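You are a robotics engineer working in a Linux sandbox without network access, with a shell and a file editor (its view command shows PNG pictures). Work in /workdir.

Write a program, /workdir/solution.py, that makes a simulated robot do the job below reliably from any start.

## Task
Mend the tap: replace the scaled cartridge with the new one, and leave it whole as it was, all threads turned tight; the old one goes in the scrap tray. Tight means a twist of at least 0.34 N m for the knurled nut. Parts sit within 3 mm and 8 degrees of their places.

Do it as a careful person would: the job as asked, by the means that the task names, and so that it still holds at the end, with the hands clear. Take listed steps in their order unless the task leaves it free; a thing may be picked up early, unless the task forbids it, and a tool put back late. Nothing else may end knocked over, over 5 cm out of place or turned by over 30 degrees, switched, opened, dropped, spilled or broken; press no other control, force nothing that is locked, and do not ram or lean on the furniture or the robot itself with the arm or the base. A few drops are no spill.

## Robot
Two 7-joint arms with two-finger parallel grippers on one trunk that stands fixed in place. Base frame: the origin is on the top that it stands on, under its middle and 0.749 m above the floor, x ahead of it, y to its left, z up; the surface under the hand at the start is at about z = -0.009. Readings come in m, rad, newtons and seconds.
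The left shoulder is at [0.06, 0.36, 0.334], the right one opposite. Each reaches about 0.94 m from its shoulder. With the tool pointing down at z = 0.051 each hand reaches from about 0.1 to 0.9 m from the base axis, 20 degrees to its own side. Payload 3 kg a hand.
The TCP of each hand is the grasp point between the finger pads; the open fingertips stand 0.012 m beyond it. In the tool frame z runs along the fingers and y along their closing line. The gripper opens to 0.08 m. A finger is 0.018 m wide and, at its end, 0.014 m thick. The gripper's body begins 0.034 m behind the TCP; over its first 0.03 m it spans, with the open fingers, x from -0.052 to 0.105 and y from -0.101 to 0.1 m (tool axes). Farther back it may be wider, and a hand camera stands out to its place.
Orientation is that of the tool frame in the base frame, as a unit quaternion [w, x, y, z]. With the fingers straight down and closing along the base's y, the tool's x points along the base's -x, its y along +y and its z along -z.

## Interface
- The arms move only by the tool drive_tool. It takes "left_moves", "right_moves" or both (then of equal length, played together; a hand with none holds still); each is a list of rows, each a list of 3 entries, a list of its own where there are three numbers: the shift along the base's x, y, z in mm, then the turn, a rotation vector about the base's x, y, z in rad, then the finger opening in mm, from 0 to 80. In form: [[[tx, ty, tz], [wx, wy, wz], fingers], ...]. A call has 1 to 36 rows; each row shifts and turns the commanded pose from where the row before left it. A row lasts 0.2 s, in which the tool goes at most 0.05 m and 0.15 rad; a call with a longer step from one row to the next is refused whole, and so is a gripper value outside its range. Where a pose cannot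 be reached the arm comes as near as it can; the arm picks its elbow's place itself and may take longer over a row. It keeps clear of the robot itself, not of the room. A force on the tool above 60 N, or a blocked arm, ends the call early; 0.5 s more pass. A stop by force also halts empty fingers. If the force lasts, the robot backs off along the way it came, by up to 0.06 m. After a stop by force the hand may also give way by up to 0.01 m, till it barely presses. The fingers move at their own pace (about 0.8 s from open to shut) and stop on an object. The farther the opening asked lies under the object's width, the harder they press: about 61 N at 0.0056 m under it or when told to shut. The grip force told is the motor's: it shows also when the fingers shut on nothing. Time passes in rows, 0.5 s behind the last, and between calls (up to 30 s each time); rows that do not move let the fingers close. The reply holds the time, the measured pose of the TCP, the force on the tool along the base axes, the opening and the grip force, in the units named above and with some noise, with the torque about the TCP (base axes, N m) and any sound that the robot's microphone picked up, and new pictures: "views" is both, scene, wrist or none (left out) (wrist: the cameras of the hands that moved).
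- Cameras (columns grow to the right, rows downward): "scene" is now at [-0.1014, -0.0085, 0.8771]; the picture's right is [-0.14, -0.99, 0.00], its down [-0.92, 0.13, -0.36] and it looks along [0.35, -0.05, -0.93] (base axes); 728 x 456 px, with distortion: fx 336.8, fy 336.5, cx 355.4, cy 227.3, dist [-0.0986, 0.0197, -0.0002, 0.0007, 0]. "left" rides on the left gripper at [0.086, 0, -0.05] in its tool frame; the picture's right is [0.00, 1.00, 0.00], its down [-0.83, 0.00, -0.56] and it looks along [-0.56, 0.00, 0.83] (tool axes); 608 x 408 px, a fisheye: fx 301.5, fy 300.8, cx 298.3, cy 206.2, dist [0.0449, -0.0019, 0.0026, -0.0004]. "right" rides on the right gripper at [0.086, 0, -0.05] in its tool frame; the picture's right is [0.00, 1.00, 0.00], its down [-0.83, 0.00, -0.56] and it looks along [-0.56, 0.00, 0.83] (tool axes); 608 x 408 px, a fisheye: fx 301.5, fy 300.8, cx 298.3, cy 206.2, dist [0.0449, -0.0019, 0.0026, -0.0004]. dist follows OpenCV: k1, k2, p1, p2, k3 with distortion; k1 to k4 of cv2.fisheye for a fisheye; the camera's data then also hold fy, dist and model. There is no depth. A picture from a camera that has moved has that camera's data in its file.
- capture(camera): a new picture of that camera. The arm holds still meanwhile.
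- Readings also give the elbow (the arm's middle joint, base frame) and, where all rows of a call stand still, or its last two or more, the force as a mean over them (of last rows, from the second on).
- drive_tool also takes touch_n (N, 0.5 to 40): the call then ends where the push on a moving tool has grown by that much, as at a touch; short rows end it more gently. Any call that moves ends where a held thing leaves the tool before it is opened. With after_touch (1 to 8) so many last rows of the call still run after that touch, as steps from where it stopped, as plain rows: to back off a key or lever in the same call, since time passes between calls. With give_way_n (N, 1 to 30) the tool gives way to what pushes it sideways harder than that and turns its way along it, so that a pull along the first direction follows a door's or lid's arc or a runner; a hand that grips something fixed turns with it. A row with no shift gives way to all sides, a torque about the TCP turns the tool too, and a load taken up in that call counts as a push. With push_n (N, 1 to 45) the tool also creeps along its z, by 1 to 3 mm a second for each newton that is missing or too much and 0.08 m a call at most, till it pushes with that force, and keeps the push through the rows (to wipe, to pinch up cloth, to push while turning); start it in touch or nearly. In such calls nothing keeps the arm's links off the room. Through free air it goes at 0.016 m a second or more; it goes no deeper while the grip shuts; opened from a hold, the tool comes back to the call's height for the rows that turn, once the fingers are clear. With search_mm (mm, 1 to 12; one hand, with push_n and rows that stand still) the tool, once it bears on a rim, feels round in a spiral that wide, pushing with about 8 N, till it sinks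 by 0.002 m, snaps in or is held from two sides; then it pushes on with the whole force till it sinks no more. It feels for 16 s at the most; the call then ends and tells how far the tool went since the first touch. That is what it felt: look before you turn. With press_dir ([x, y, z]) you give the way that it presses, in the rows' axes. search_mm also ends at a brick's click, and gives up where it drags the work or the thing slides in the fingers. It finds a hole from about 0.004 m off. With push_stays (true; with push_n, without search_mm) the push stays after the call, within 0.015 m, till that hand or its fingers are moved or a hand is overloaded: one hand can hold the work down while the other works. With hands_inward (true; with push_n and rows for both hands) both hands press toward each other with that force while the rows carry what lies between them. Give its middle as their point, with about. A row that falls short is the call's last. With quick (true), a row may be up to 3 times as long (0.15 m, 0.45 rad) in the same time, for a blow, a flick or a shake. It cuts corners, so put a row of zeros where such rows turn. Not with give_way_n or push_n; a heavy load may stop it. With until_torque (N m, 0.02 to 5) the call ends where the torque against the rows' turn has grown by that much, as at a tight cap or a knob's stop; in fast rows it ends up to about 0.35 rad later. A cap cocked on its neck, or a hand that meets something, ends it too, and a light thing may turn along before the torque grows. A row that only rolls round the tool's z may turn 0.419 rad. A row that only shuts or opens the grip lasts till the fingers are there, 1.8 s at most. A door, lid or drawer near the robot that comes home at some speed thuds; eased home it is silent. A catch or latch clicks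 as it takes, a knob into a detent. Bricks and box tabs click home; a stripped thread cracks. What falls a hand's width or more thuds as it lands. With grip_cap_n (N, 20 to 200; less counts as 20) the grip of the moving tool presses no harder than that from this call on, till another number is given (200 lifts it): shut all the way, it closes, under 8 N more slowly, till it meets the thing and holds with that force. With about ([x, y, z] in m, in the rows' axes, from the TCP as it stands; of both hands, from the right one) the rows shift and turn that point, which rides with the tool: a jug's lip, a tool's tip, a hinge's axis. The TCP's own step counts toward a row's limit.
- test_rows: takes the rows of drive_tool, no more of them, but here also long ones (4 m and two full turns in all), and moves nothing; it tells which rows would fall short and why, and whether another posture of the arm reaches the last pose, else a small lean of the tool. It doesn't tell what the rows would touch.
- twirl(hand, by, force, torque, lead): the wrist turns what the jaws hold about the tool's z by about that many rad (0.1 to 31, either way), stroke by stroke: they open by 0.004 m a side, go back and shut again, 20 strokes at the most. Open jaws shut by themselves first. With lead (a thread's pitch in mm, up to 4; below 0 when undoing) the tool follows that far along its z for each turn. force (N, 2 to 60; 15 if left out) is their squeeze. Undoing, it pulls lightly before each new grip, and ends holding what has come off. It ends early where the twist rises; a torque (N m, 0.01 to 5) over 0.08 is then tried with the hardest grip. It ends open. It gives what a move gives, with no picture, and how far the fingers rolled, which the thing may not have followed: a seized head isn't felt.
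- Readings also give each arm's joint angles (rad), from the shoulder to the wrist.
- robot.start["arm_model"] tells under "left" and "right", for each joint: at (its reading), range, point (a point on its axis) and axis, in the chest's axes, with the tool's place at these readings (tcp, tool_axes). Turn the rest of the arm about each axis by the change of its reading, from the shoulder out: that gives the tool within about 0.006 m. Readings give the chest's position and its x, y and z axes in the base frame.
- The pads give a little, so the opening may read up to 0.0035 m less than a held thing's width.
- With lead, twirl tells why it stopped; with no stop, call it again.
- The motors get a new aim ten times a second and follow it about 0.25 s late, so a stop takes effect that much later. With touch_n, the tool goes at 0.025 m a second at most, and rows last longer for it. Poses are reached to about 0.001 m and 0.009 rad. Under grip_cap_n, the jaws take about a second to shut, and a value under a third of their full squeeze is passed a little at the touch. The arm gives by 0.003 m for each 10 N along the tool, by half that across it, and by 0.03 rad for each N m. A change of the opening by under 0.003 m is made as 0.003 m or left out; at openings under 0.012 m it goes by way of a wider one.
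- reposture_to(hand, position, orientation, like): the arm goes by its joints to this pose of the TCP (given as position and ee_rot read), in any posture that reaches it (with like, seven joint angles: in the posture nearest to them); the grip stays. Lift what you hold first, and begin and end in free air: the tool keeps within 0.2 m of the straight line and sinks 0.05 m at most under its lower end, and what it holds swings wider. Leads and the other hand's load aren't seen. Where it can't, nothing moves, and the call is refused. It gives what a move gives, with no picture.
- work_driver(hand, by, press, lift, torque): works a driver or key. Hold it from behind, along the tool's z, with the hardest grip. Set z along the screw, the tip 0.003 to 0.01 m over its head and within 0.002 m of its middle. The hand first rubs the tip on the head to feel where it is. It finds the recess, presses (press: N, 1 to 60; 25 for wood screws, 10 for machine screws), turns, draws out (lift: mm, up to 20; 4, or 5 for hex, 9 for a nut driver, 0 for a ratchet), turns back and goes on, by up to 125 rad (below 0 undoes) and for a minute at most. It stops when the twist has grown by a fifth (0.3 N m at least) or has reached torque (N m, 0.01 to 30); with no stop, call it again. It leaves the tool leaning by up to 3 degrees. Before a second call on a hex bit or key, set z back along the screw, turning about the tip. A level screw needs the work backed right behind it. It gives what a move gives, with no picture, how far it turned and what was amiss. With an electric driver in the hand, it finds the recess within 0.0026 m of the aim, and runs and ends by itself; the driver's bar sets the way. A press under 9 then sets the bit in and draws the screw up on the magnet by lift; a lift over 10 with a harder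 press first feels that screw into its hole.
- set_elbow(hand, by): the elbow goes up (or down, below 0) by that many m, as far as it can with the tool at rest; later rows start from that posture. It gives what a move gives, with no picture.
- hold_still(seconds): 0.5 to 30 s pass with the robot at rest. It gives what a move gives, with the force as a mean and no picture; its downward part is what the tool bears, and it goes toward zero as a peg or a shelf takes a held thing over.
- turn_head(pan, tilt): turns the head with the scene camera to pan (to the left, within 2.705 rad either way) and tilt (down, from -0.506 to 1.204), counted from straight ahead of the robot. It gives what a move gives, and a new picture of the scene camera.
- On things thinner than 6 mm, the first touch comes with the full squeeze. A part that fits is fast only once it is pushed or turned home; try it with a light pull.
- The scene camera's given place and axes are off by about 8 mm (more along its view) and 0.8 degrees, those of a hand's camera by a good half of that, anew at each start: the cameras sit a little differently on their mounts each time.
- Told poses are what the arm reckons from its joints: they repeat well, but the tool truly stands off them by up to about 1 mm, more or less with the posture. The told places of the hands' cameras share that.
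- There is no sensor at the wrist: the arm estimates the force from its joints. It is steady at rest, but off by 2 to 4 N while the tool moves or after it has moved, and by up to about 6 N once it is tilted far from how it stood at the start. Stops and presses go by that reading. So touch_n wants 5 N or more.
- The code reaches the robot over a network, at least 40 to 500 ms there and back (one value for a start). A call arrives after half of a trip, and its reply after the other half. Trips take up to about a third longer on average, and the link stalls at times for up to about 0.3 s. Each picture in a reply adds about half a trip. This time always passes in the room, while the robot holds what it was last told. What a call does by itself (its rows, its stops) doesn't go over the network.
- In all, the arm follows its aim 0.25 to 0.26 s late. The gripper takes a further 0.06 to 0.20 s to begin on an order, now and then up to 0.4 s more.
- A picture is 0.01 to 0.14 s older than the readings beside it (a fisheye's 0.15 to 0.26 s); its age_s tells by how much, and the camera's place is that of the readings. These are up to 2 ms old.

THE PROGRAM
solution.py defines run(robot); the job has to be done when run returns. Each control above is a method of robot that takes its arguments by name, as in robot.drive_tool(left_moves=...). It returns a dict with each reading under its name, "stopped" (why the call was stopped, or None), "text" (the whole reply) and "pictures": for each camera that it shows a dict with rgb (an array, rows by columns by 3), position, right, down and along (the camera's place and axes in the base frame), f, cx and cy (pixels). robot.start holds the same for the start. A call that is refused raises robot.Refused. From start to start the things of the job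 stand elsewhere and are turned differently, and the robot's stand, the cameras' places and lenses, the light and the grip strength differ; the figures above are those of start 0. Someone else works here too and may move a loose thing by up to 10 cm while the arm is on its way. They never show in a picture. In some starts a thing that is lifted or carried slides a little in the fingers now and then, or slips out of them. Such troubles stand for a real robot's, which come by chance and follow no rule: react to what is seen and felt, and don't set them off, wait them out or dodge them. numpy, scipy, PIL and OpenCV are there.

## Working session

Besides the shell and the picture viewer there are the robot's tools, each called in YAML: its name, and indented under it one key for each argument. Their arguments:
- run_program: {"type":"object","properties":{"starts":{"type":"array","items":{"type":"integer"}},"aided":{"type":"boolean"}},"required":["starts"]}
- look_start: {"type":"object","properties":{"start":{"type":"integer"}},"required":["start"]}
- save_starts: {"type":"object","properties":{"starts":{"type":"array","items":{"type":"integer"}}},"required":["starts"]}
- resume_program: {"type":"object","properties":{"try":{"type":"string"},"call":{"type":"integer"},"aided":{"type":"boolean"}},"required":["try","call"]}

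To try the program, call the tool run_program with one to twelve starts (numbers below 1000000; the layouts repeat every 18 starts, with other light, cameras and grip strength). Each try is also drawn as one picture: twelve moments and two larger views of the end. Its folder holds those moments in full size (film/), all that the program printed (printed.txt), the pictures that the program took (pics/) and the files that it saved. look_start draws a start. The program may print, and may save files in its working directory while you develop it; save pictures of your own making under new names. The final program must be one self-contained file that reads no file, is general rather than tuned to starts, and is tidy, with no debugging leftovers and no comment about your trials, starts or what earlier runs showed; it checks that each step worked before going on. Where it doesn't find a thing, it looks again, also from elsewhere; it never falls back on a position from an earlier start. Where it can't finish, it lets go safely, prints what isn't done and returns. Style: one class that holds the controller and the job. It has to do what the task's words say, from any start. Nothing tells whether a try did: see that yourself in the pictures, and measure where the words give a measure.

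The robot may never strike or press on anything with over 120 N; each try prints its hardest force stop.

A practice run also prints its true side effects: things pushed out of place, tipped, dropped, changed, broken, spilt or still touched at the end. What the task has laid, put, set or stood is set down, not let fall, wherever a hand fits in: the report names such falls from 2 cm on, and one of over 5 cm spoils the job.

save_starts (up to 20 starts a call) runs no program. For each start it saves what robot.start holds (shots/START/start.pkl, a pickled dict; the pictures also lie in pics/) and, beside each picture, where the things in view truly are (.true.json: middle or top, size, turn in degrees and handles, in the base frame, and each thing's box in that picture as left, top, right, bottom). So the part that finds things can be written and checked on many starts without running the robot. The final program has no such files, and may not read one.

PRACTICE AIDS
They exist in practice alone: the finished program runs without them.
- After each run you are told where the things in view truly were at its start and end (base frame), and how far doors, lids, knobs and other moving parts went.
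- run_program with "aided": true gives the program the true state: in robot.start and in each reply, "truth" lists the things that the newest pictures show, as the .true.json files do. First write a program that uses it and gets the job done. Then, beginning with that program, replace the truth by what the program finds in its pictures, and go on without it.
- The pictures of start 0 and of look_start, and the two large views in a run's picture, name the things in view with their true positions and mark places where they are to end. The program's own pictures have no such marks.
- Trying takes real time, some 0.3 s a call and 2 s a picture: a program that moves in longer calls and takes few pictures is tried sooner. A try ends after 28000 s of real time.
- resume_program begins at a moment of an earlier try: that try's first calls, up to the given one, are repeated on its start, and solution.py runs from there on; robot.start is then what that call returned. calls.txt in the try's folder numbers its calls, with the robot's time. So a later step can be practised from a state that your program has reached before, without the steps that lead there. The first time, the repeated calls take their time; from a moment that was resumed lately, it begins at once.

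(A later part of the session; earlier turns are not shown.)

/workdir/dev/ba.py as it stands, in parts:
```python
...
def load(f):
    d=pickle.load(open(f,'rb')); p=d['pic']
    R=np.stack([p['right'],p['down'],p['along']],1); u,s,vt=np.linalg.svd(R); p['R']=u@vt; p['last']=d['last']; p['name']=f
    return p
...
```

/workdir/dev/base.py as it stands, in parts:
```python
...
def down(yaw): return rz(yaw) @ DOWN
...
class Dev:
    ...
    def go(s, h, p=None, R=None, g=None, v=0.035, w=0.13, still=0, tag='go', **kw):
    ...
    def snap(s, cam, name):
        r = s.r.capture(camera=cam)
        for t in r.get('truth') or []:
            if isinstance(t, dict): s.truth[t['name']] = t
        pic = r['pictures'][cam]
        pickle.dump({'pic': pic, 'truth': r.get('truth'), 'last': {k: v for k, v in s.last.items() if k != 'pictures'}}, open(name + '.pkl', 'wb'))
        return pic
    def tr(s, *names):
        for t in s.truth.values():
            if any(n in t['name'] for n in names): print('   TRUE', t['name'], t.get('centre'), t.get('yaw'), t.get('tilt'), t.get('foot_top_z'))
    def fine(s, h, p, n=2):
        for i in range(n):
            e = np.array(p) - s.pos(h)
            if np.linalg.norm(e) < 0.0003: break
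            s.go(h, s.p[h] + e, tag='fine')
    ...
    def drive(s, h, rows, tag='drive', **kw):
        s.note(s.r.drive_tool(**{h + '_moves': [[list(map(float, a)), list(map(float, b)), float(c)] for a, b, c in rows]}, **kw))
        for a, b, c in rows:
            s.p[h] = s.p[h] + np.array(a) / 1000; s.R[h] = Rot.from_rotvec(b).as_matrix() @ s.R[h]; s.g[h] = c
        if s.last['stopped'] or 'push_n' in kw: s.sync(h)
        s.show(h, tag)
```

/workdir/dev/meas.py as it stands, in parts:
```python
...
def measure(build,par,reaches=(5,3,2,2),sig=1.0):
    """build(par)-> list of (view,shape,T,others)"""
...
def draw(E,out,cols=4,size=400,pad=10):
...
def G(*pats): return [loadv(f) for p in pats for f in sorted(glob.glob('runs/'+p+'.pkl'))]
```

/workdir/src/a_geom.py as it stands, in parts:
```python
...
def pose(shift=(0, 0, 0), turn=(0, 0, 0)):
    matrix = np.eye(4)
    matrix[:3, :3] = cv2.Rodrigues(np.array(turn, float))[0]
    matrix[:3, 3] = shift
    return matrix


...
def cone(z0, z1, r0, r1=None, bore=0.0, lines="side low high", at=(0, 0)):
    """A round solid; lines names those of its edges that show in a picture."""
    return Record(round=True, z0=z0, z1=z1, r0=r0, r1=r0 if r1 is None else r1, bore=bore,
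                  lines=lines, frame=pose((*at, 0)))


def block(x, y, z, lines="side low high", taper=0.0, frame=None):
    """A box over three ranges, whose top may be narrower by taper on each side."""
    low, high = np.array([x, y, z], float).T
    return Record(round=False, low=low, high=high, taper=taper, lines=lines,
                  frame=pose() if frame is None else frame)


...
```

View /workdir/pics/a.png

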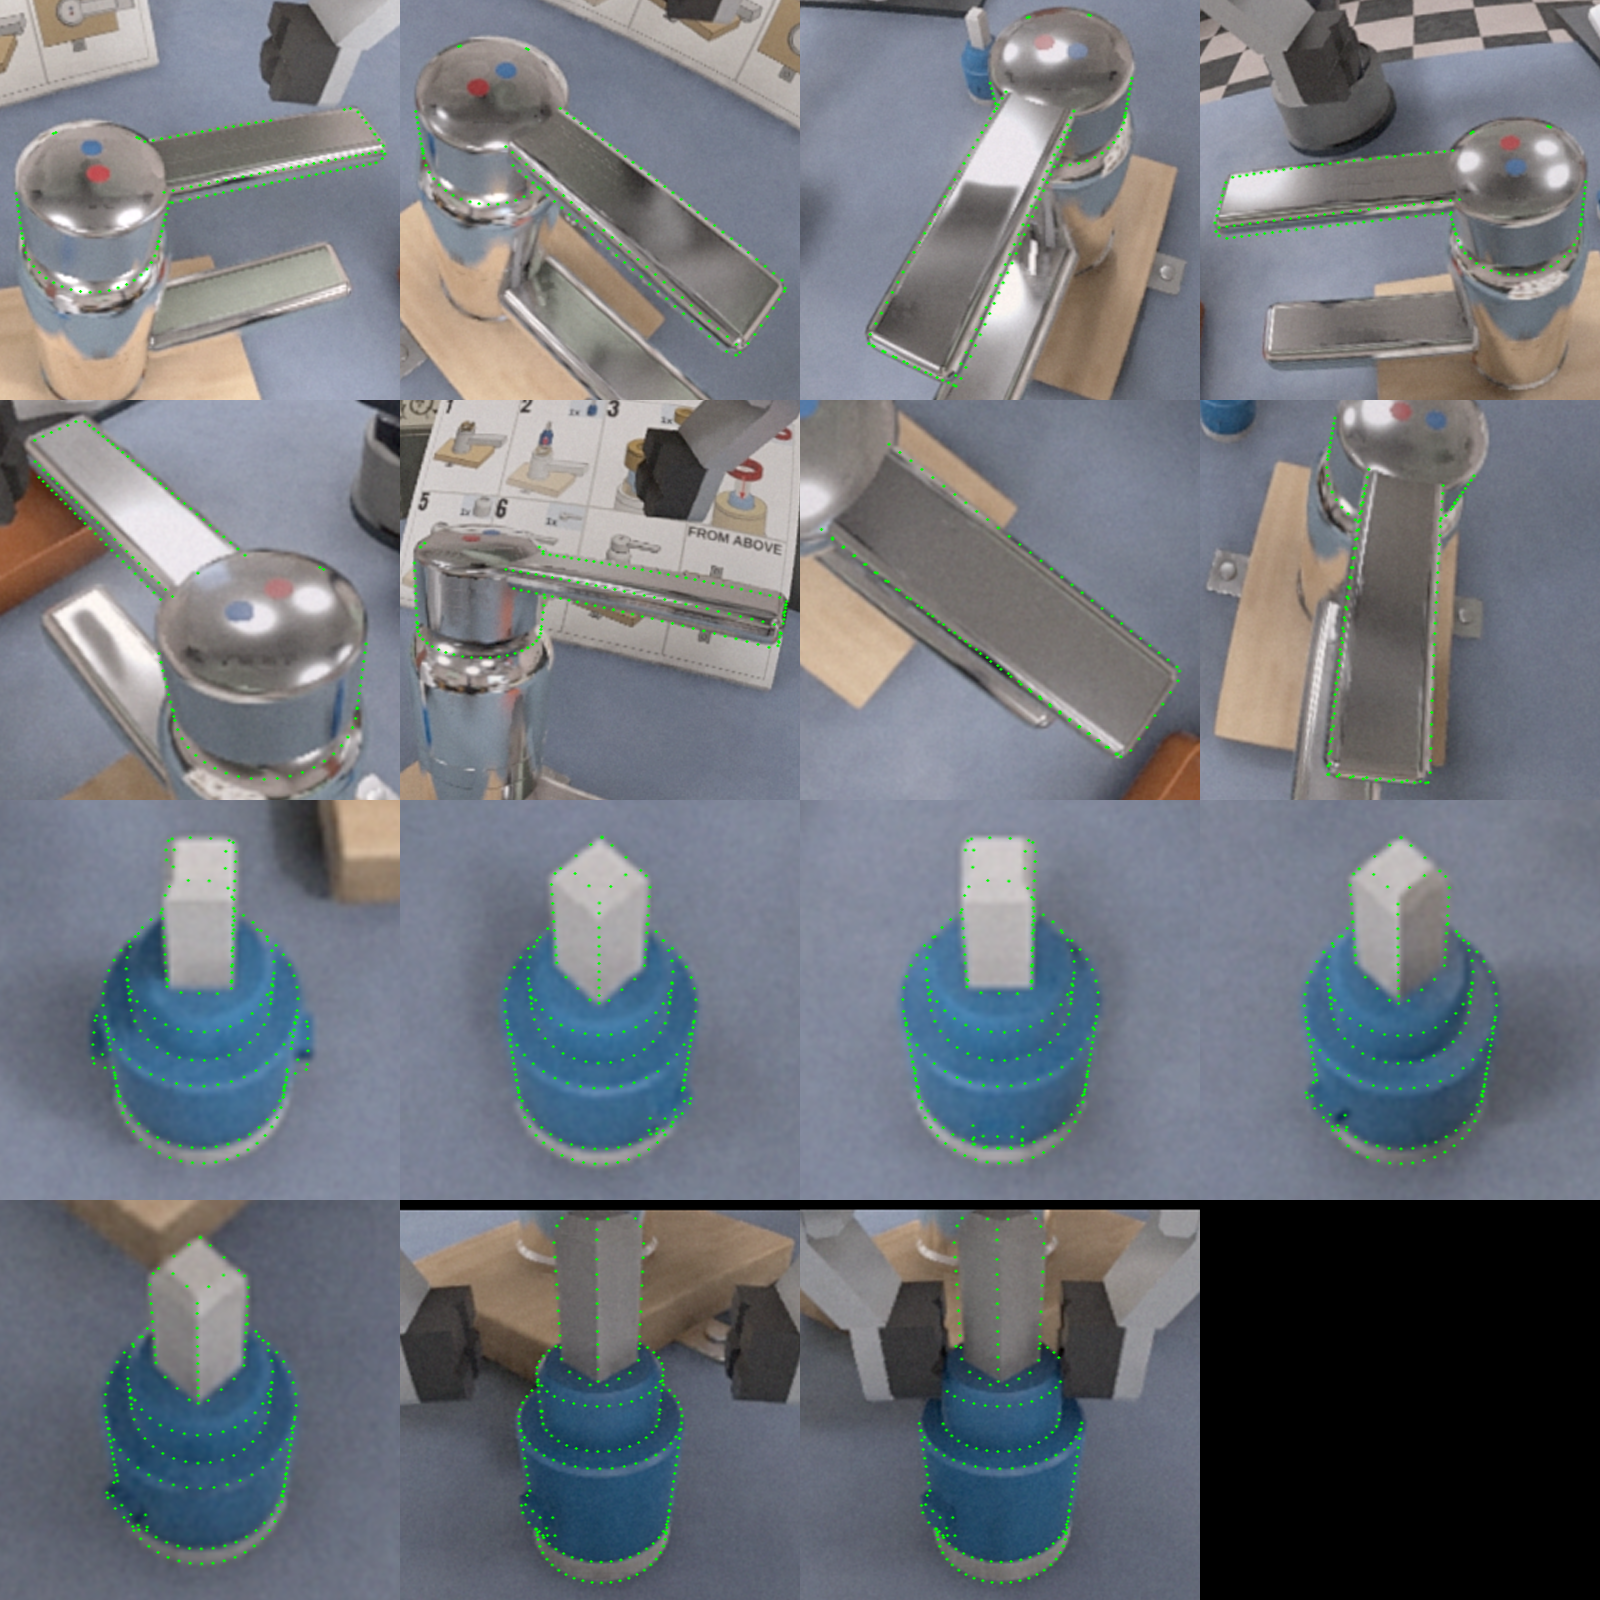

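View /workdir/pics/b.png

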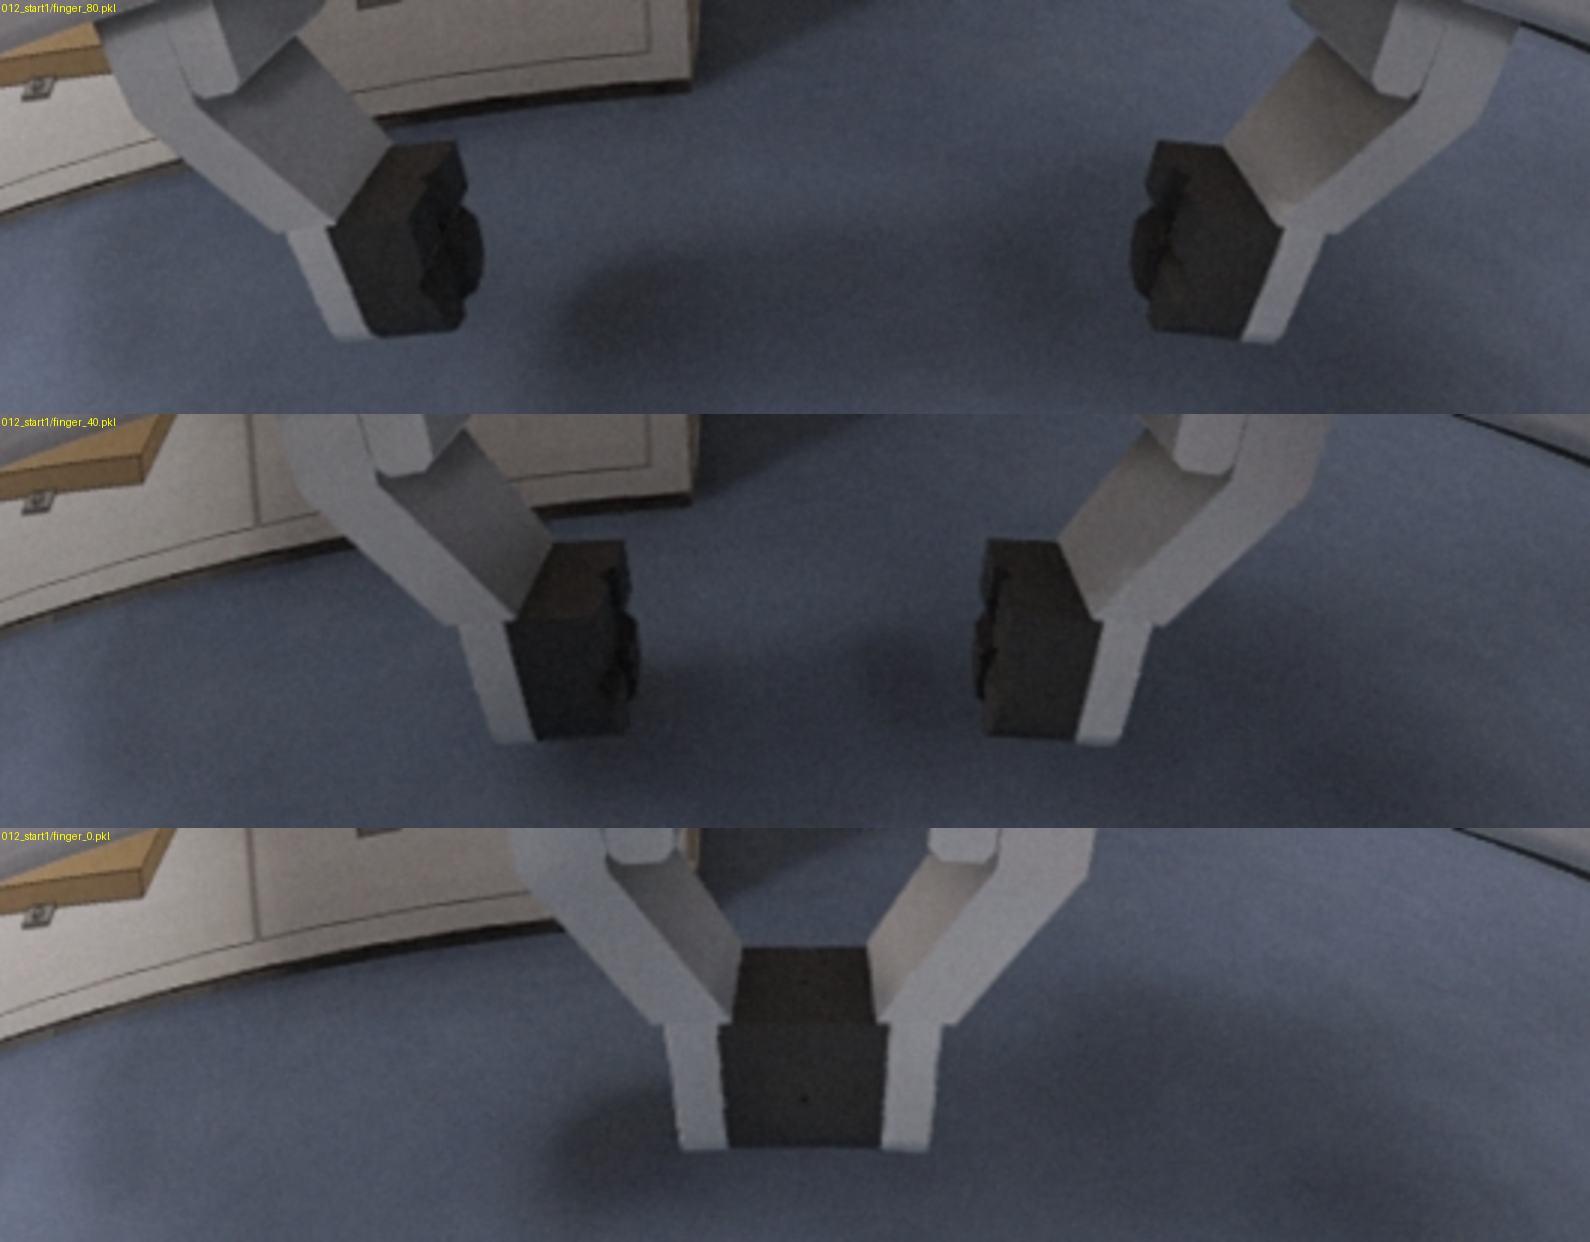

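```bash
cd /workdir && cat dev/e10.py | tail -30; cat dev/e11.py; for r in 012 013 014 015; do echo $r; head -3 runs/${r}_start1/calls.txt | cut -c1-200; tail -2 runs/${r}_start1/calls.txt | cut -c1-200; done; grep -a "ins \|TRUE" runs/015_start1/printed.txt | cut -c1-210; python3 -c "
import pickle;d=pickle.load(open('shots/1/start.pkl','rb'));print(d['arm_model']['right'])"
```

```text
    def fetch(xy, z, g, cap, name, R=R):
        d.go(h, [*xy, 0.2], R, g=g); d.go(h, [*xy, z + 0.02]); d.go(h, [*xy, z], v=0.01); d.fine(h, [*xy, z], 1); d.go(h, g=0, grip_cap_n=cap); d.snap(h, name + '_grip2'); d.go(h, [*xy, 0.2])
    def over(z, R=R):
        d.go(h, [*tap, 0.2], R); d.go(h, [*tap, z], v=0.015); d.fine(h, [*tap, z])
    fetch([0.1928, 0.189], 0.055, 30, 200, 'new', down(np.radians(77)))
    over(0.17, down(Y - np.pi / 2)); d.snap(h, 'new_over'); d.tr('new')
    for z in (0.16, 0.15, 0.142, 0.132):
        d.go(h, [*d.p[h][:2], z], touch_n=8, v=0.002, tag='ins')
    d.snap(h, 'new_in'); d.tr('new'); d.go(h, g=40); d.go(h, [*tap, 0.18]); d.snap(h, 'new_off'); d.tr('new')
    d.views(h, tap, 0.17, 'seat', tilt=False)
    fetch([0.4205, -0.1205], 0.0225, 60, 200, 'nut')
    over(0.18, down(np.radians(160))); d.snap(h, 'nut_over'); d.tr('nut')
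    for z in (0.16, 0.145, 0.135, 0.128, 0.118):
        d.go(h, [*d.p[h][:2], z], touch_n=8, v=0.002, tag='ins')
    d.snap(h, 'nut_in'); d.tr('nut')
    S = np.radians(150); n = 12; dz = 1.5 * S / 2 / np.pi / n
    d.drive(h, [[[0, 0, -1.5], Z, 0]])
    for i in range(7):
        d.drive(h, [[[0, 0, -dz], [0, 0, -S / n], 0]] * n + [[Z, Z, 0]] * 2, tag='screw', until_torque=0.4)
        d.snap(h, 'x'); d.tr('nut')
        if d.last['stopped']: break
        d.drive(h, [[Z, Z, 56]] + [[Z, [0, 0, S / 7], 56]] * 7)
        if i == 0: d.drive(h, [[[0, 0, 1.5], Z, 56]])
        d.drive(h, [[Z, Z, 0]], grip_cap_n=200)
    for i in range(40):
        d.drive(h, [[[0, 0, -0.02], [0, 0, -0.07], 0]], tag='tight')
        t = [d.last['right_wrist_torque'][2]] + [robot.hold_still(seconds=0.5)['right_wrist_torque'][2] for k in range(2)]
        print('torque', round(np.degrees(d.yaw(h)), 1), t, round(np.mean(t), 2))
        if np.mean(t) > 0.7: break
    d.snap(h, 'nut_tight'); d.tr('nut')
def run(robot):
    d = Dev(robot); h = 'right'
    tap = np.array([0.2686, 0.0826]); Y = np.radians(81); R = down(Y); Z = [0, 0, 0]
    d.go(h, g=58); d.go(h, [*tap, 0.1178], down(np.radians(60)), w=0.149); d.go(h, R=down(np.radians(170)), w=0.4); d.fine(h, [*tap, 0.1178])
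    print('free', [robot.hold_still(seconds=0.5)['right_wrist_torque'][2] for k in range(12)])
    print('cap', [robot.capture(camera='right').keys()])
    d.drive(h, [[Z, Z, 0]], grip_cap_n=200)
    for i in range(36):
        d.drive(h, [[[0, 0, -0.02], [0, 0, -0.14 if i < 8 else -0.06], 0]], tag='tight')
        t = [d.last['right_wrist_torque'][2]] + [robot.hold_still(seconds=0.5)['right_wrist_torque'][2] for k in range(2)]
        d.snap(h, 'x')
        print('torque', round(np.degrees(d.yaw(h)), 1), round(np.degrees(np.arctan2(-d.R[h][1, 0], -d.R[h][0, 0])), 1), t, round(np.mean(t), 2), d.truth['knurled nut']['yaw'], d.truth['new cartridge']['yaw'])
        if np.mean(t) > 1.3: break
    d.go(h, g=58)
    d.snap(h, 'nut_tight'); d.tr('nut')
012
1 3.1 s drive_tool
2 6.2 s drive_tool
3 9.2 s drive_tool
256 380.4 s drive_tool
257 381.7 s drive_tool
013
1 3.1 s drive_tool
2 6.2 s drive_tool
3 9.2 s drive_tool
454 656.7 s hold_still
455 657.0 s capture
014
1 3.1 s drive_tool
2 6.2 s drive_tool
3 9.2 s drive_tool
535 747.5 s drive_tool
536 747.8 s capture
015
1 3.1 s drive_tool
2 6.2 s drive_tool
3 9.2 s drive_tool
628 875.3 s drive_tool
629 875.6 s capture
ins ring [0.002, 0] 0 t 768.2 [0.2697 0.0825 0.133 ] yaw 81.2 F [-2.1, 0.4, 1.0] T [0.44, 0.06, 0.01] w 0.0323 19.7 ['stopped in row 7 (right hand): the force on the tool changed by as much as was asked; the co
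ins ring [0, 0.001] 0 t 773.3 [0.269  0.0834 0.1324] yaw 80.7 F [0.4, -1.6, -0.2] T [0.25, 0.03, 0.05] w 0.0323 19.6 ['stopped in row 7 (right hand): the force on the tool changed by as much as was asked; the c
ins ring [0, 0] 0 t 779.3 [0.2695 0.0828 0.1268] yaw 81.2 F [-0.2, -0.9, 1.1] T [0.26, -0.12, 0.05] w 0.0323 19.3 ['stopped in row 10 (right hand): the force on the tool changed by as much as was asked; the com
   TRUE scald stop ring [0.269, 0.082, 0.118] -99.0 0 [0.113, 0.122]
   TRUE scald stop ring [0.269, 0.082, 0.118] -99.0 0 [0.113, 0.122]
ins dome [0.003, 0] 0 t 801.8 [0.2717 0.0825 0.1484] yaw 80.9 F [-1.8, -1.9, -0.5] T [0.33, -0.01, 0.04] w 0.0512 31.7 ['stopped in row 6 (right hand): the force on the tool changed by as much as was asked; the
ins dome [0, 0.0015] 0 t 808.5 [0.2683 0.0832 0.1295] yaw 80.8 F [1.3, -2.6, -0.2] T [0.25, 0.0, 0.03] w 0.0512 32.2 ['stopped in row 15 (right hand): the force on the tool changed by as much as was asked; the 
ins dome [0, 0] 0 t 816.8 [0.2684 0.0829 0.1188] yaw 81.2 F [-1.9, 0.7, -1.6] T [0.33, -0.3, 0.09] w 0.0512 32.1 ['heard: snap', 'stopped in row 20 (right hand): the force on the tool changed by as much as was 
   TRUE dome cover [0.269, 0.082, 0.106] -99.0 0 [0.084, 0.129]
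ins push t 818.7 [0.2684 0.0829 0.1188] yaw 81.2 F [-1.9, 2.2, -0.2] T [0.29, -0.28, 0.07] w 0.0512 32.1 []
ins push t 820.1 [0.2684 0.0829 0.1188] yaw 81.2 F [-2.2, 1.1, 3.0] T [0.28, -0.24, 0.07] w 0.0512 32.3 []
ins push t 821.5 [0.2684 0.0829 0.1188] yaw 81.2 F [-2.8, 0.2, 5.7] T [0.25, -0.23, 0.08] w 0.0512 31.9 []
   TRUE dome cover [0.269, 0.082, 0.106] -99.0 0 [0.084, 0.129]
ins lever [0.002, 0] -4 t 844.4 [0.2709 0.0832 0.1667] yaw 76.9 F [-0.5, -2.4, 1.2] T [0.07, 0.03, 0.23] w 0.0422 49.3 ['stopped in row 7 (right hand): the force on the tool changed by as much as was asked; the
   TRUE new cartridge [0.269, 0.082, 0.111] 77.0 0 [0.073, 0.15]
   TRUE tap lever [0.264, 0.051, 0.166] -102.0 1 [0.148, 0.183]
ins lever [0, 0] 4 t 850.5 [0.2691 0.0823 0.1645] yaw 85.1 F [-0.6, 0.3, 1.1] T [0.04, 0.03, 0.1] w 0.0422 48.6 ['stopped in row 8 (right hand): the force on the tool changed by as much as was asked; the comman
   TRUE new cartridge [0.269, 0.082, 0.111] 77.0 0 [0.073, 0.15]
   TRUE tap lever [0.267, 0.049, 0.163] -94.0 1 [0.146, 0.181]
ins lever [0, 0] 0 t 856.7 [0.2687 0.0818 0.1636] yaw 81.0 F [-1.3, -3.4, 1.8] T [0.37, -0.19, -0.09] w 0.0422 49.6 ['stopped in row 9 (right hand): the force on the tool changed by as much as was asked; the co
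   TRUE new cartridge [0.269, 0.082, 0.111] 77.0 0 [0.073, 0.15]
   TRUE tap lever [0.264, 0.049, 0.163] -98.0 1 [0.145, 0.18]
ins lever [0, 0] -4 t 862.9 [0.2682 0.0827 0.1643] yaw 77.1 F [0.0, -3.5, 0.2] T [0.38, -0.08, 0.12] w 0.0419 49.2 ['stopped in row 9 (right hand): the force on the tool changed by as much as was asked; the com
   TRUE new cartridge [0.269, 0.082, 0.111] 77.0 0 [0.073, 0.15]
   TRUE tap lever [0.262, 0.05, 0.163] -102.0 1 [0.145, 0.181]
ins t 864.9 [0.2683 0.0826 0.164 ] yaw 76.9 F [-0.5, -3.3, -0.5] T [0.18, -0.07, 0.01] w 0.0419 48.1 ['stopped in row 3 (right hand): the force on the tool changed by as much as was asked; the commanded pose no
   TRUE new cartridge [0.269, 0.082, 0.111] 77.0 0 [0.073, 0.15]
   TRUE tap lever [0.262, 0.05, 0.163] -102.0 1 [0.145, 0.181]
ins push t 866.7 [0.2683 0.0826 0.1639] yaw 76.8 F [-1.4, -8.5, 5.3] T [0.1, -0.08, -0.02] w 0.0419 49.1 []
ins push t 868.1 [0.2686 0.0823 0.1635] yaw 76.8 F [-1.8, -9.4, 7.9] T [0.08, -0.1, -0.03] w 0.0419 49.3 []
ins push t 869.5 [0.2687 0.0823 0.1579] yaw 76.9 F [1.9, -5.5, 0.8] T [0.26, -0.04, -0.23] w 0.0419 48.8 []
   TRUE new cartridge [0.269, 0.082, 0.111] 77.0 0 [0.073, 0.15]
   TRUE tap lever [0.262, 0.05, 0.157] -102.0 1 [0.14, 0.175]
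ins turn t 871.4 [0.2686 0.0819 0.1601] yaw 79.6 F [1.6, -3.3, -11.2] T [-0.04, -0.25, -0.77] w 0.0419 48.9 []
   TRUE new cartridge [0.269, 0.082, 0.111] 77.0 0 [0.073, 0.15]
   TRUE tap lever [0.264, 0.049, 0.159] -99.0 0 [0.142, 0.177]
   TRUE new cartridge [0.269, 0.082, 0.111] 77.0 0 [0.073, 0.15]
   TRUE tap lever [0.262, 0.049, 0.147] -103.0 2 [0.127, 0.166]
   TRUE dome cover [0.269, 0.082, 0.106] -99.0 0 [0.084, 0.129]
{'at': [0.47822, 0.10891, 0.07854, 1.85651, -0.00925, 1.17548, 0.5599], 'range': [[-2.86234, 2.86234], [-1.72788, 1.72788], [-2.86234, 2.86234], [0.10472, 3.03687], [-2.86234, 2.86234], [-0.57596, 3.12414], [-3.64774, 2.07694]], 'point': [[0.06, -0.36, 0.0], [0.06, -0.36, 0.0], [0.0905, -0.3442, 0.3142], [0.1601, -0.3008, 0.3052], [0.4878, -0.0963, 0.2339], [0.4878, -0.0963, 0.2339], [0.5624, -0.0495, 0.127]], 'axis': [[0.0, 0.0, 1.0], [-0.4603, 0.8878, 0.0], [0.0965, 0.05, 0.9941], [-0.5281, 0.8491, 0.0085], [0.7823, 0.4904, -0.3841], [-0.5311, 0.8473, 0.0], [0.0008, 0.0006, -1.0]], 'slides': [False, False, False, False, False, False, False], 'tcp': [0.5625, -0.0495, 0.027], 'tool_axes': [[-1.0, 0.0, -0.0008], [0.0, 1.0, 0.0006], [0.0008, 0.0006, -1.0]]}
```

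```bash
cd /workdir && cat > dev/e13.py <<'EOF'
def run(robot):
    d = Dev(robot); h = 'right'
    tap = np.array([0.2686, 0.0826]); Y = np.radians(81); R = down(Y); Z = [0, 0, 0]
    def fetch(xy, z, g, cap, name, R=R):
        d.go(h, [*d.p[h][:2], 0.2]); d.go(h, [*xy, 0.2], R, g=g); d.go(h, [*xy, z + 0.02]); d.go(h, [*xy, z], v=0.01); d.fine(h, [*xy, z], 1); d.go(h, g=0, grip_cap_n=cap); d.go(h, [*xy, 0.2]); d.go(h, [*tap, 0.2], R)
    def trial(off, a, z0, z1, name, n=8):
        d.go(h, [*d.p[h][:2], z0], v=0.01); d.go(h, [*(tap + off), z0], down(Y + np.radians(a))); d.fine(h, [*(tap + off), z0], 1)
        d.snap(h, '%s_over%d' % (name, trial.k)); trial.k += 1
        d.go(h, [*d.p[h][:2], z1], touch_n=6, v=0.002, tag='ins %s %s %s' % (name, off, a))
        d.drive(h, [[Z, Z, 0]] * 3, tag='ins search', push_n=n, search_mm=4)
        print('ins TEXT', [l for l in d.last['text'].split('\n') if not l.startswith(('left_', 'right_', 'chest', 'head', 'truth'))])
        d.snap(h, 'x'); d.tr(name)
    trial.k = 0
    fetch([0.421, -0.0198], 0.004, 50, 30, 'rin')
    for off in ([0.002, 0], [-0.001, 0.0015]): trial(off, 0, 0.14, 0.122, 'ring')
    d.go(h, g=50); d.go(h, [*tap, 0.18]); d.snap(h, 'rin_done'); d.tr('ring')
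    fetch([0.4215, 0.1], 0.0255, 75, 200, 'dom')
    for off in ([0.003, 0], [0, 0.0015]): trial(off, 0, 0.158, 0.116, 'dome', 12)
    d.go(h, g=75); d.go(h, [*tap, 0.18]); d.snap(h, 'dom_done'); d.tr('dome')
    fetch([0.401, 0.2705], 0.009, 70, 200, 'lev', down(np.radians(80)))
    for off, a in (([0.002, 0], -4), ([0, -0.001], -4), ([0, 0.001], 0), ([0, -0.001], 4), ([-0.001, -0.002], -9)): trial(off, a, 0.175, 0.14, 'lever', 10)
    d.go(h, g=70); d.go(h, [*tap, 0.2]); d.snap(h, 'lev_done'); d.tr('lever', 'new', 'dome')
EOF
cat dev/base.py dev/e13.py > solution.py
```

```text
(no output)
```

resume_program:
  try: "014_start1"
  call: 536
  aided: true

```text
start 1: the program ran to its end; ended at 906 s after 96 calls; force stops 0; side effects: none; picture: runs/016_start1/film.png
truly, at the start (base frame, m): new cartridge middle [0.193, 0.189, 0.029], turned 167.0 degrees; tap lever middle [0.263, 0.049, 0.147], turned -99.0 degrees; dome cover middle [0.269, 0.082, 0.106], turned -99.0 degrees; scrap top [0.203, -0.19, -0.005], turned -98.0 degrees; mixer tap leaflet middle [0.597, 0.141, 0.121], turned -86.0 degrees
truly, at the end (base frame, m): tap lever middle [0.261, 0.049, 0.147], turned -103.0 degrees; dome cover middle [0.269, 0.082, 0.106], turned -99.0 degrees; scaled cartridge middle [0.342, -0.079, 0.029], turned -99.0 degrees; scrap top [0.203, -0.19, -0.005], turned -98.0 degrees; scrap tray middle [0.203, -0.19, 0.004], turned -98.0 degrees; mixer tap leaflet middle [0.597, 0.141, 0.121], turned -86.0 degrees
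0.08] w 0.0416 49.4 []
ins lever [0, -0.001] 4 t 884.3 [0.2688 0.0821 0.1644] yaw 85.1 F [-0.8, -0.9, 0.8] T [0.15, -0.21, 0.12] w 0.0416 48.4 ['stopped in row 8 (right hand): the force on the tool changed by as much as was asked; the commanded pose now l']
ins search t 890.1 [0.2687 0.0823 0.1639] yaw 83.5 F [-0.8, -1.0, 1.1] T [0.15, -0.34, 0.04] w 0.0416 48.9 ['the right tool went since the first touch: [-0.0003, 0.0001, -0.0002]', 'stopped in row 3 (right hand): it sank and bears again, or is held from two sides; the commanded pose is now t']
ins TEXT ['clock: 890.1', "right joints allow a turn about the tool's z of: [2.269, -4.014]", 'the right tool went since the first touch: [-0.0003, 0.0001, -0.0002]', 'stopped in row 3 (right hand): it sank and bears again, or is held from two sides; the commanded pose is now the measured one']
   TRUE tap lever [0.265, 0.049, 0.163] -96.0 1 [0.145, 0.181]
go t 891.7 [0.2686 0.0824 0.1749] yaw 83.5 F [1.0, -1.2, -0.8] T [0.23, 0.02, 0.21] w 0.0416 48.8 []
go t 892.9 [0.2672 0.0809 0.1751] yaw 72.4 F [-0.1, -0.8, 0.7] T [0.3, -0.11, 0.06] w 0.0416 48.9 []
fine t 893.9 [0.2673 0.0809 0.1751] yaw 72.4 F [0.0, -0.8, 0.9] T [0.3, -0.11, 0.06] w 0.0416 49.2 []
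ins lever [-0.001, -0.002] -9 t 897.2 [0.2684 0.0823 0.1642] yaw 72.5 F [0.7, -1.2, 1.3] T [0.63, -0.21, 0.06] w 0.0416 49.2 ['stopped in row 10 (right hand): the force on the tool changed by as much as was asked; the commanded pose now ']
ins search t 902.1 [0.2689 0.0827 0.1489] yaw 73.7 F [-0.3, -1.8, 0.9] T [0.18, -0.03, 0.1] w 0.0416 49.0 ['the right tool went since the first touch: [0.0005, 0.0004, -0.0151]', 'stopped in row 3 (right hand): it sank and bears again, or is held from two sides; the commanded pose is now t']
ins TEXT ['clock: 902.1', "right joints allow a turn about the tool's z of: [2.094, -4.189]", 'the right tool went since the first touch: [0.0005, 0.0004, -0.0151]', 'stopped in row 3 (right hand): it sank and bears again, or is held from two sides; the commanded pose is now the measured one']
   TRUE tap lever [0.26, 0.05, 0.148] -106.0 0 [0.131, 0.166]
go t 903.9 [0.2689 0.0827 0.1488] yaw 73.7 F [-0.5, -2.2, 0.4] T [0.19, -0.04, 0.1] w 0.0696 0.1 []
go t 905.1 [0.2687 0.0822 0.1999] yaw 73.7 F [-0.5, -1.4, -0.4] T [0.2, -0.25, 0.04] w 0.0696 0.0 []
   TRUE new cartridge [0.269, 0.082, 0.111] 77.0 0 [0.073, 0.15]
   TRUE tap lever [0.261, 0.049, 0.147] -103.0 2 [0.127, 0.166]
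   TRUE dome cover [0.269, 0.082, 0.106] -99.0 0 [0.084, 0.129]
```

```bash
cd /workdir && grep -a "^ins \|TRUE" runs/016_start1/printed.txt | grep -av TEXT | cut -c1-270 | sed "s/the force on the tool changed by as much as was asked.*//"
```

```text
ins ring [0.002, 0] 0 t 768.0 [0.2705 0.0826 0.1338] yaw 81.2 F [-0.2, -1.2, 0.8] T [0.09, -0.12, 0.04] w 0.0323 27.5 ['stopped in row 6 (right hand): 
ins search t 770.8 [0.2697 0.0833 0.1269] yaw 81.2 F [-0.6, -1.9, 0.1] T [0.36, -0.08, 0.0] w 0.0323 28.1 ['the right tool went since the first touch: [-0.0006, 0.0006, -0.0065]', 'stopped in row 3 (right hand): it sank and bears again, or is held from two sides; the co
   TRUE scald stop ring [0.269, 0.082, 0.118] -99.0 0 [0.113, 0.122]
ins ring [-0.001, 0.0015] 0 t 777.6 [0.2687 0.0838 0.127 ] yaw 81.2 F [-0.2, -1.2, 0.3] T [0.13, -0.2, 0.03] w 0.0323 28.2 ['stopped in row 10 (right hand): 
ins search t 782.6 [0.2692 0.0828 0.1269] yaw 80.7 F [-1.1, -2.3, 0.8] T [0.42, -0.17, 0.17] w 0.0323 27.7 ['the right tool went since the first touch: [0.0004, -0.001, 0.0]', 'stopped in row 3 (right hand): it sank and bears again, or is held from two sides; the comman
   TRUE scald stop ring [0.269, 0.082, 0.118] -100.0 0 [0.113, 0.122]
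   TRUE scald stop ring [0.269, 0.082, 0.118] -100.0 0 [0.113, 0.122]
ins dome [0.003, 0] 0 t 804.7 [0.2713 0.0825 0.1476] yaw 81.2 F [-1.1, -2.5, 0.7] T [0.29, -0.31, 0.06] w 0.0512 50.0 ['stopped in row 8 (right hand): 
ins search t 812.1 [0.2686 0.0824 0.1179] yaw 81.1 F [-1.1, 0.0, 0.4] T [-0.05, -0.11, 0.05] w 0.0512 50.5 ['the right tool went since the first touch: [-0.0031, 0.0, -0.0295]', 'heard: snap', 'stopped in row 3 (right hand): it sank and bears again, or is held from two 
   TRUE dome cover [0.269, 0.082, 0.106] -99.0 0 [0.084, 0.129]
ins dome [0, 0.0015] 0 t 819.3 [0.2692 0.0833 0.1467] yaw 81.1 F [-1.0, -2.1, -0.9] T [0.28, -0.24, -0.03] w 0.0512 49.8 ['stopped in row 9 (right hand): 
ins search t 824.9 [0.2685 0.0826 0.118 ] yaw 81.1 F [1.2, -1.1, 0.9] T [0.24, 0.14, 0.04] w 0.0512 50.0 ['the right tool went since the first touch: [-0.0006, -0.0006, -0.001]', 'heard: snap', 'stopped in row 3 (right hand): it sank and bears again, or is held from two
   TRUE dome cover [0.269, 0.082, 0.106] -99.0 0 [0.084, 0.129]
   TRUE dome cover [0.269, 0.082, 0.106] -99.0 0 [0.084, 0.129]
ins lever [0.002, 0] -4 t 849.5 [0.2696 0.0832 0.1648] yaw 76.9 F [-0.7, -0.9, 1.3] T [0.3, -0.04, 0.04] w 0.0416 49.6 ['stopped in row 8 (right hand): 
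ins search t 852.8 [0.2689 0.0826 0.149 ] yaw 76.5 F [-0.2, -3.1, 2.9] T [0.3, 0.13, 0.11] w 0.0416 49.9 ['the right tool went since the first touch: [-0.0008, -0.0008, -0.0155]', 'stopped in row 3 (right hand): it sank and bears again, or is held from two sides; the co
   TRUE tap lever [0.262, 0.049, 0.148] -103.0 0 [0.131, 0.165]
ins lever [0, -0.001] -4 t 860.7 [0.2683 0.0824 0.1522] yaw 76.9 F [-1.0, 0.7, -2.0] T [0.19, -0.15, 0.06] w 0.0416 48.9 ['stopped in row 14 (right hand): 
ins search t 867.0 [0.2685 0.0831 0.149 ] yaw 76.6 F [-0.4, -2.2, 1.1] T [0.37, -0.01, 0.16] w 0.0416 49.7 ['the right tool went since the first touch: [0.0001, 0.0005, 0.0]', 'stopped in row 3 (right hand): it sank and bears again, or is held from two sides; the comman
   TRUE tap lever [0.261, 0.05, 0.148] -103.0 0 [0.131, 0.165]
ins lever [0, 0.001] 0 t 873.8 [0.269  0.0829 0.1643] yaw 80.7 F [0.4, -0.8, -0.5] T [0.03, 0.03, -0.05] w 0.0416 49.2 ['stopped in row 8 (right hand): 
ins search t 877.6 [0.2687 0.0825 0.1492] yaw 79.4 F [1.2, -1.6, 1.5] T [0.12, 0.02, -0.06] w 0.0416 49.2 ['the right tool went since the first touch: [-0.0001, -0.0002, -0.0146]', 'stopped in row 3 (right hand): it sank and bears again, or is held from two sides; the c
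   TRUE tap lever [0.263, 0.049, 0.148] -100.0 0 [0.131, 0.165]
ins lever [0, -0.001] 4 t 884.3 [0.2688 0.0821 0.1644] yaw 85.1 F [-0.8, -0.9, 0.8] T [0.15, -0.21, 0.12] w 0.0416 48.4 ['stopped in row 8 (right hand): 
ins search t 890.1 [0.2687 0.0823 0.1639] yaw 83.5 F [-0.8, -1.0, 1.1] T [0.15, -0.34, 0.04] w 0.0416 48.9 ['the right tool went since the first touch: [-0.0003, 0.0001, -0.0002]', 'stopped in row 3 (right hand): it sank and bears again, or is held from two sides; the c
   TRUE tap lever [0.265, 0.049, 0.163] -96.0 1 [0.145, 0.181]
ins lever [-0.001, -0.002] -9 t 897.2 [0.2684 0.0823 0.1642] yaw 72.5 F [0.7, -1.2, 1.3] T [0.63, -0.21, 0.06] w 0.0416 49.2 ['stopped in row 10 (right hand): 
ins search t 902.1 [0.2689 0.0827 0.1489] yaw 73.7 F [-0.3, -1.8, 0.9] T [0.18, -0.03, 0.1] w 0.0416 49.0 ['the right tool went since the first touch: [0.0005, 0.0004, -0.0151]', 'stopped in row 3 (right hand): it sank and bears again, or is held from two sides; the com
   TRUE tap lever [0.26, 0.05, 0.148] -106.0 0 [0.131, 0.166]
   TRUE new cartridge [0.269, 0.082, 0.111] 77.0 0 [0.073, 0.15]
   TRUE tap lever [0.261, 0.049, 0.147] -103.0 2 [0.127, 0.166]
   TRUE dome cover [0.269, 0.082, 0.106] -99.0 0 [0.084, 0.129]
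```

```bash
cd /workdir
cat > dev/m4.py <<'EOF'
from meas import *
import meas
Z=-9.3; Y=np.radians(-99.2)
V=G('012_start1/lever_[0-6]','012_start1/roll_[01]','012_start1/lev_open')
def lever(p):
    return [cone(0,p.h1,p.r,lines='side high'),cone(p.h1,25.5,p.r,p.r2,lines='side'),cone(25.5,27.5,p.r2,5,lines=''),
      block((18,p.hx),(-p.hy,p.hy),(p.hz0,p.hz1),frame=pose((0,0,0),(0,np.radians(p.pitch),0)))]
def b(p):
    T=pose((p.x,p.y,Z+140.2),(0,0,np.radians(p.yaw)))@pose(turn=(0,np.radians(2.3),0))
    return [(v,lever(p),T,[]) for v in V]
E1=measure(b,dict(x=268.6,y=82.4,yaw=-99.1,h1=21.1,r=21.3,r2=15.1,hx=90.2,hy=9.9,hz0=15.1,hz1=21.2,pitch=-7.2),(3,2,2),2)
V=G('010_start1/b[0-6]','013_start1/new_grip2')
def cart(p):
    return [cone(p.a0,p.b0,p.r,lines='side low high'),cone(p.b0,p.b1,p.r,lines='side high'),cone(p.b1,p.c1,p.cr,lines='side high'),block((-p.s,p.s),(-p.s,p.s),(p.s0,p.s1),'side low'),block((-p.s,p.s),(-p.s,p.s),(p.s1,p.s2),'side high',p.tp),block((-p.lx,p.lx),(-p.ly,p.ly),(p.l0,p.l1))]
V2=G('012_start1/ol_up','012_start1/ol_low','012_start1/ol_rel'); V3=G('012_start1/old_[0-6]')
def b(p):
    T=pose((p.x,p.y,Z+p.z),(0,0,np.radians(p.yaw)))
    H=lambda v: v.tool@pose((p.hx,p.hy,p.hz),(0,np.pi,0))
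    return [(v,cart(p),T,[]) for v in V]+[(v,cart(p),H(v),[]) for v in V2]+[(v,cart(p),pose((268.65,82.45,Z+p.seat),(0,0,Y)),[([cone(20,105.3,20.15)],pose((268.65,82.45,Z)))]) for v in V3]
E2=measure(b,dict(x=193.1,y=189.1,z=0.01,yaw=167,seat=82.3,hx=0.01,hy=0.01,hz=63.8,a0=1.5,b0=8.3,b1=37.1,r=16.3,c1=47.8,s0=48.1,cr=11.01,s=4.82,s1=74.1,s2=77.4,tp=1.37,lx=3.51,ly=19.3,l0=15.1,l1=23.1),(4,3,2,2),1)
draw(E1[5:]+E2[:11],'pics/a.png')
V=G('012_start1/finger_*','012_start1/far_[0-3]','012_start1/nut_[01]')
meas.fingers=lambda w:[cone(-1000,-999,1)]
def b(p):
    return [(v,[block((p.x0,p.x1),sorted((s*(v.width/2+p.y0),s*(v.width/2+p.y1))),(p.z0,p.z1)) for s in (1,-1)],v.tool,[]) for v in V]
E3=measure(b,dict(x0=-9.1,x1=9.1,y0=0.3,y1=8.4,z0=-7.1,z1=12.01),(6,4,3,2,2),2)
draw(E3[:6],'pics/b.png',cols=2,size=900)
EOF
time python3 dev/m4.py; python3 - <<'EOF'
import json
for i in range(18):
    t={x['name']:x for x in json.load(open(f'/workdir/shots/{i}/pics/000_scene.true.json'))['things']}
    print(i,*[(n[:6],t[n].get('centre',t[n].get('top')),t[n]['size'],t[n]['yaw']) for n in ('mixer tap leaflet','scrap','new cartridge') if n in t], t['dome cover']['centre'][:2],t['dome cover']['yaw'])
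EOF
```

```text
{'x': 268.82, 'y': 82.83, 'yaw': -99.28, 'h1': 22.18, 'r': 21.04, 'r2': 14.85, 'hx': 90.45, 'hy': 9.8, 'hz0': 16.03, 'hz1': 21.18, 'pitch': -7.41} support 0.53
{'x': 193.08, 'y': 188.94, 'z': 0.59, 'yaw': 166.1, 'seat': 82.59, 'hx': -0.85, 'hy': -0.02, 'hz': 63.59, 'a0': 0.9, 'b0': 8.69, 'b1': 36.32, 'r': 16.52, 'c1': 47.4, 's0': 48.97, 'cr': 11.52, 's': 4.88, 's1': 73.91, 's2': 77.13, 'tp': 1.43, 'lx': 3.59, 'ly': 19.32, 'l0': 16.16, 'l1': 24.11} support 0.57
{'x0': -8.56, 'x1': 9.68, 'y0': -0.06, 'y1': 8.43, 'z0': -5.41, 'z1': 11.37} support 0.4
0 ('mixer ', [0.381, 0.116, 0.132], [0.446, 0.205, 0.282], -81.0) ('scrap', [0.284, -0.26, -0.005], [0.123, 0.091], -102.0) ('new ca', [0.149, 0.172, 0.029], [0.034, 0.039, 0.077], -23.0) [0.195, 0.039] -85.0
1 ('mixer ', [0.597, 0.141, 0.121], [0.413, 0.189, 0.261], -86.0) ('scrap', [0.203, -0.19, -0.005], [0.115, 0.089], -98.0) ('new ca', [0.193, 0.189, 0.029], [0.034, 0.039, 0.077], 167.0) [0.269, 0.082] -99.0
2 ('mixer ', [0.507, 0.044, 0.135], [0.446, 0.205, 0.282], -73.0) ('scrap', [0.221, -0.162, -0.002], [0.122, 0.093], -111.0) ('new ca', [0.249, 0.232, 0.036], [0.037, 0.043, 0.084], 142.0) [0.231, 0.063] -82.0
3 ('mixer ', [0.492, 0.125, 0.14], [0.451, 0.207, 0.285], -107.0) ('scrap', [0.159, -0.18, 0.002], [0.119, 0.088], -127.0) ('new ca', [0.172, 0.089, 0.038], [0.035, 0.04, 0.079], -75.0) [0.269, 0.115] -105.0
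4 ('mixer ', [0.545, 0.267, 0.126], [0.425, 0.195, 0.268], -64.0) ('scrap', [0.17, -0.088, -0.004], [0.117, 0.093], -115.0) ('new ca', [0.085, 0.171, 0.032], [0.034, 0.04, 0.079], 148.0) [0.25, 0.151] -82.0
5 ('mixer ', [0.547, -0.026, 0.126], [0.408, 0.187, 0.258], -74.0) ('scrap', [0.265, -0.113, 0.001], [0.117, 0.092], -92.0) ('new ca', [0.242, 0.225, 0.038], [0.035, 0.041, 0.081], -68.0) [0.253, 0.093] -88.0
6 ('mixer ', [0.531, -0.01, 0.138], [0.443, 0.203, 0.28], -84.0) ('scrap', [0.359, -0.157, 0.003], [0.123, 0.089], -101.0) ('new ca', [0.105, 0.221, 0.037], [0.034, 0.039, 0.077], -12.0) [0.244, 0.048] -85.0
7 ('mixer ', [0.529, 0.001, 0.124], [0.423, 0.194, 0.267], -82.0) ('scrap', [0.167, -0.11, -0.006], [0.117, 0.088], -122.0) ('new ca', [0.324, 0.289, 0.03], [0.035, 0.041, 0.081], -94.0) [0.255, 0.078] -92.0
8 ('mixer ', [0.495, -0.163, 0.122], [0.397, 0.182, 0.251], -109.0) ('scrap', [0.087, -0.159, 0.0], [0.123, 0.087], -76.0) ('new ca', [0.112, 0.085, 0.037], [0.036, 0.041, 0.081], 61.0) [0.245, 0.008] -105.0
9 ('mixer ', [0.475, 0.131, 0.133], [0.436, 0.2, 0.276], -94.0) ('scrap', [0.233, -0.179, -0.001], [0.115, 0.088], -102.0) ('new ca', [0.27, 0.258, 0.035], [0.035, 0.04, 0.079], 139.0) [0.252, 0.126] -87.0
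10 ('mixer ', [0.616, -0.024, 0.132], [0.431, 0.197, 0.272], -64.0) ('scrap', [0.25, -0.212, 0.0], [0.123, 0.089], -51.0) ('new ca', [0.28, 0.182, 0.036], [0.035, 0.041, 0.08], 8.0) [0.263, 0.071] -80.0
11 ('mixer ', [0.492, 0.173, 0.131], [0.425, 0.195, 0.268], -86.0) ('scrap', [0.209, -0.193, 0.001], [0.116, 0.087], -105.0) ('new ca', [0.318, 0.234, 0.036], [0.034, 0.04, 0.078], 9.0) [0.23, 0.12] -86.0
12 ('mixer ', [0.557, -0.111, 0.122], [0.402, 0.185, 0.254], -70.0) ('scrap', [0.295, -0.147, -0.001], [0.115, 0.088], -68.0) ('new ca', [0.196, 0.177, 0.034], [0.035, 0.04, 0.079], 42.0) [0.265, 0.034] -91.0
13 ('mixer ', [0.511, 0.027, 0.123], [0.402, 0.185, 0.254], -102.0) ('scrap', [0.272, -0.143, -0.001], [0.118, 0.09], -97.0) ('new ca', [0.353, -0.048, 0.035], [0.035, 0.04, 0.079], 175.0) [0.251, 0.012] -94.0
14 ('mixer ', [0.595, -0.047, 0.141], [0.449, 0.206, 0.283], -106.0) ('scrap', [0.298, -0.189, 0.003], [0.12, 0.093], -65.0) ('new ca', [0.441, 0.164, 0.042], [0.037, 0.043, 0.086], -113.0) [0.271, 0.076] -100.0
15 ('mixer ', [0.483, -0.078, 0.132], [0.422, 0.193, 0.266], -99.0) ('scrap', [0.249, -0.196, 0.003], [0.123, 0.092], -69.0) ('new ca', [0.277, 0.119, 0.04], [0.036, 0.041, 0.082], -94.0) [0.247, 0.006] -96.0
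16 ('mixer ', [0.56, -0.182, 0.125], [0.414, 0.19, 0.262], -108.0) ('scrap', [0.258, -0.282, -0.002], [0.123, 0.094], -131.0) ('new ca', [0.216, 0.104, 0.036], [0.037, 0.043, 0.084], -27.0) [0.251, -0.027] -100.0
17 ('mixer ', [0.519, -0.075, 0.13], [0.415, 0.19, 0.262], -88.0) ('scrap', [0.093, -0.15, 0.003], [0.121, 0.09], -95.0) ('new ca', [0.321, -0.13, 0.038], [0.034, 0.04, 0.079], -159.0) [0.236, -0.033] -99.0
real	0m8.581s
user	0m8.558s
sys	0m0.204s
```

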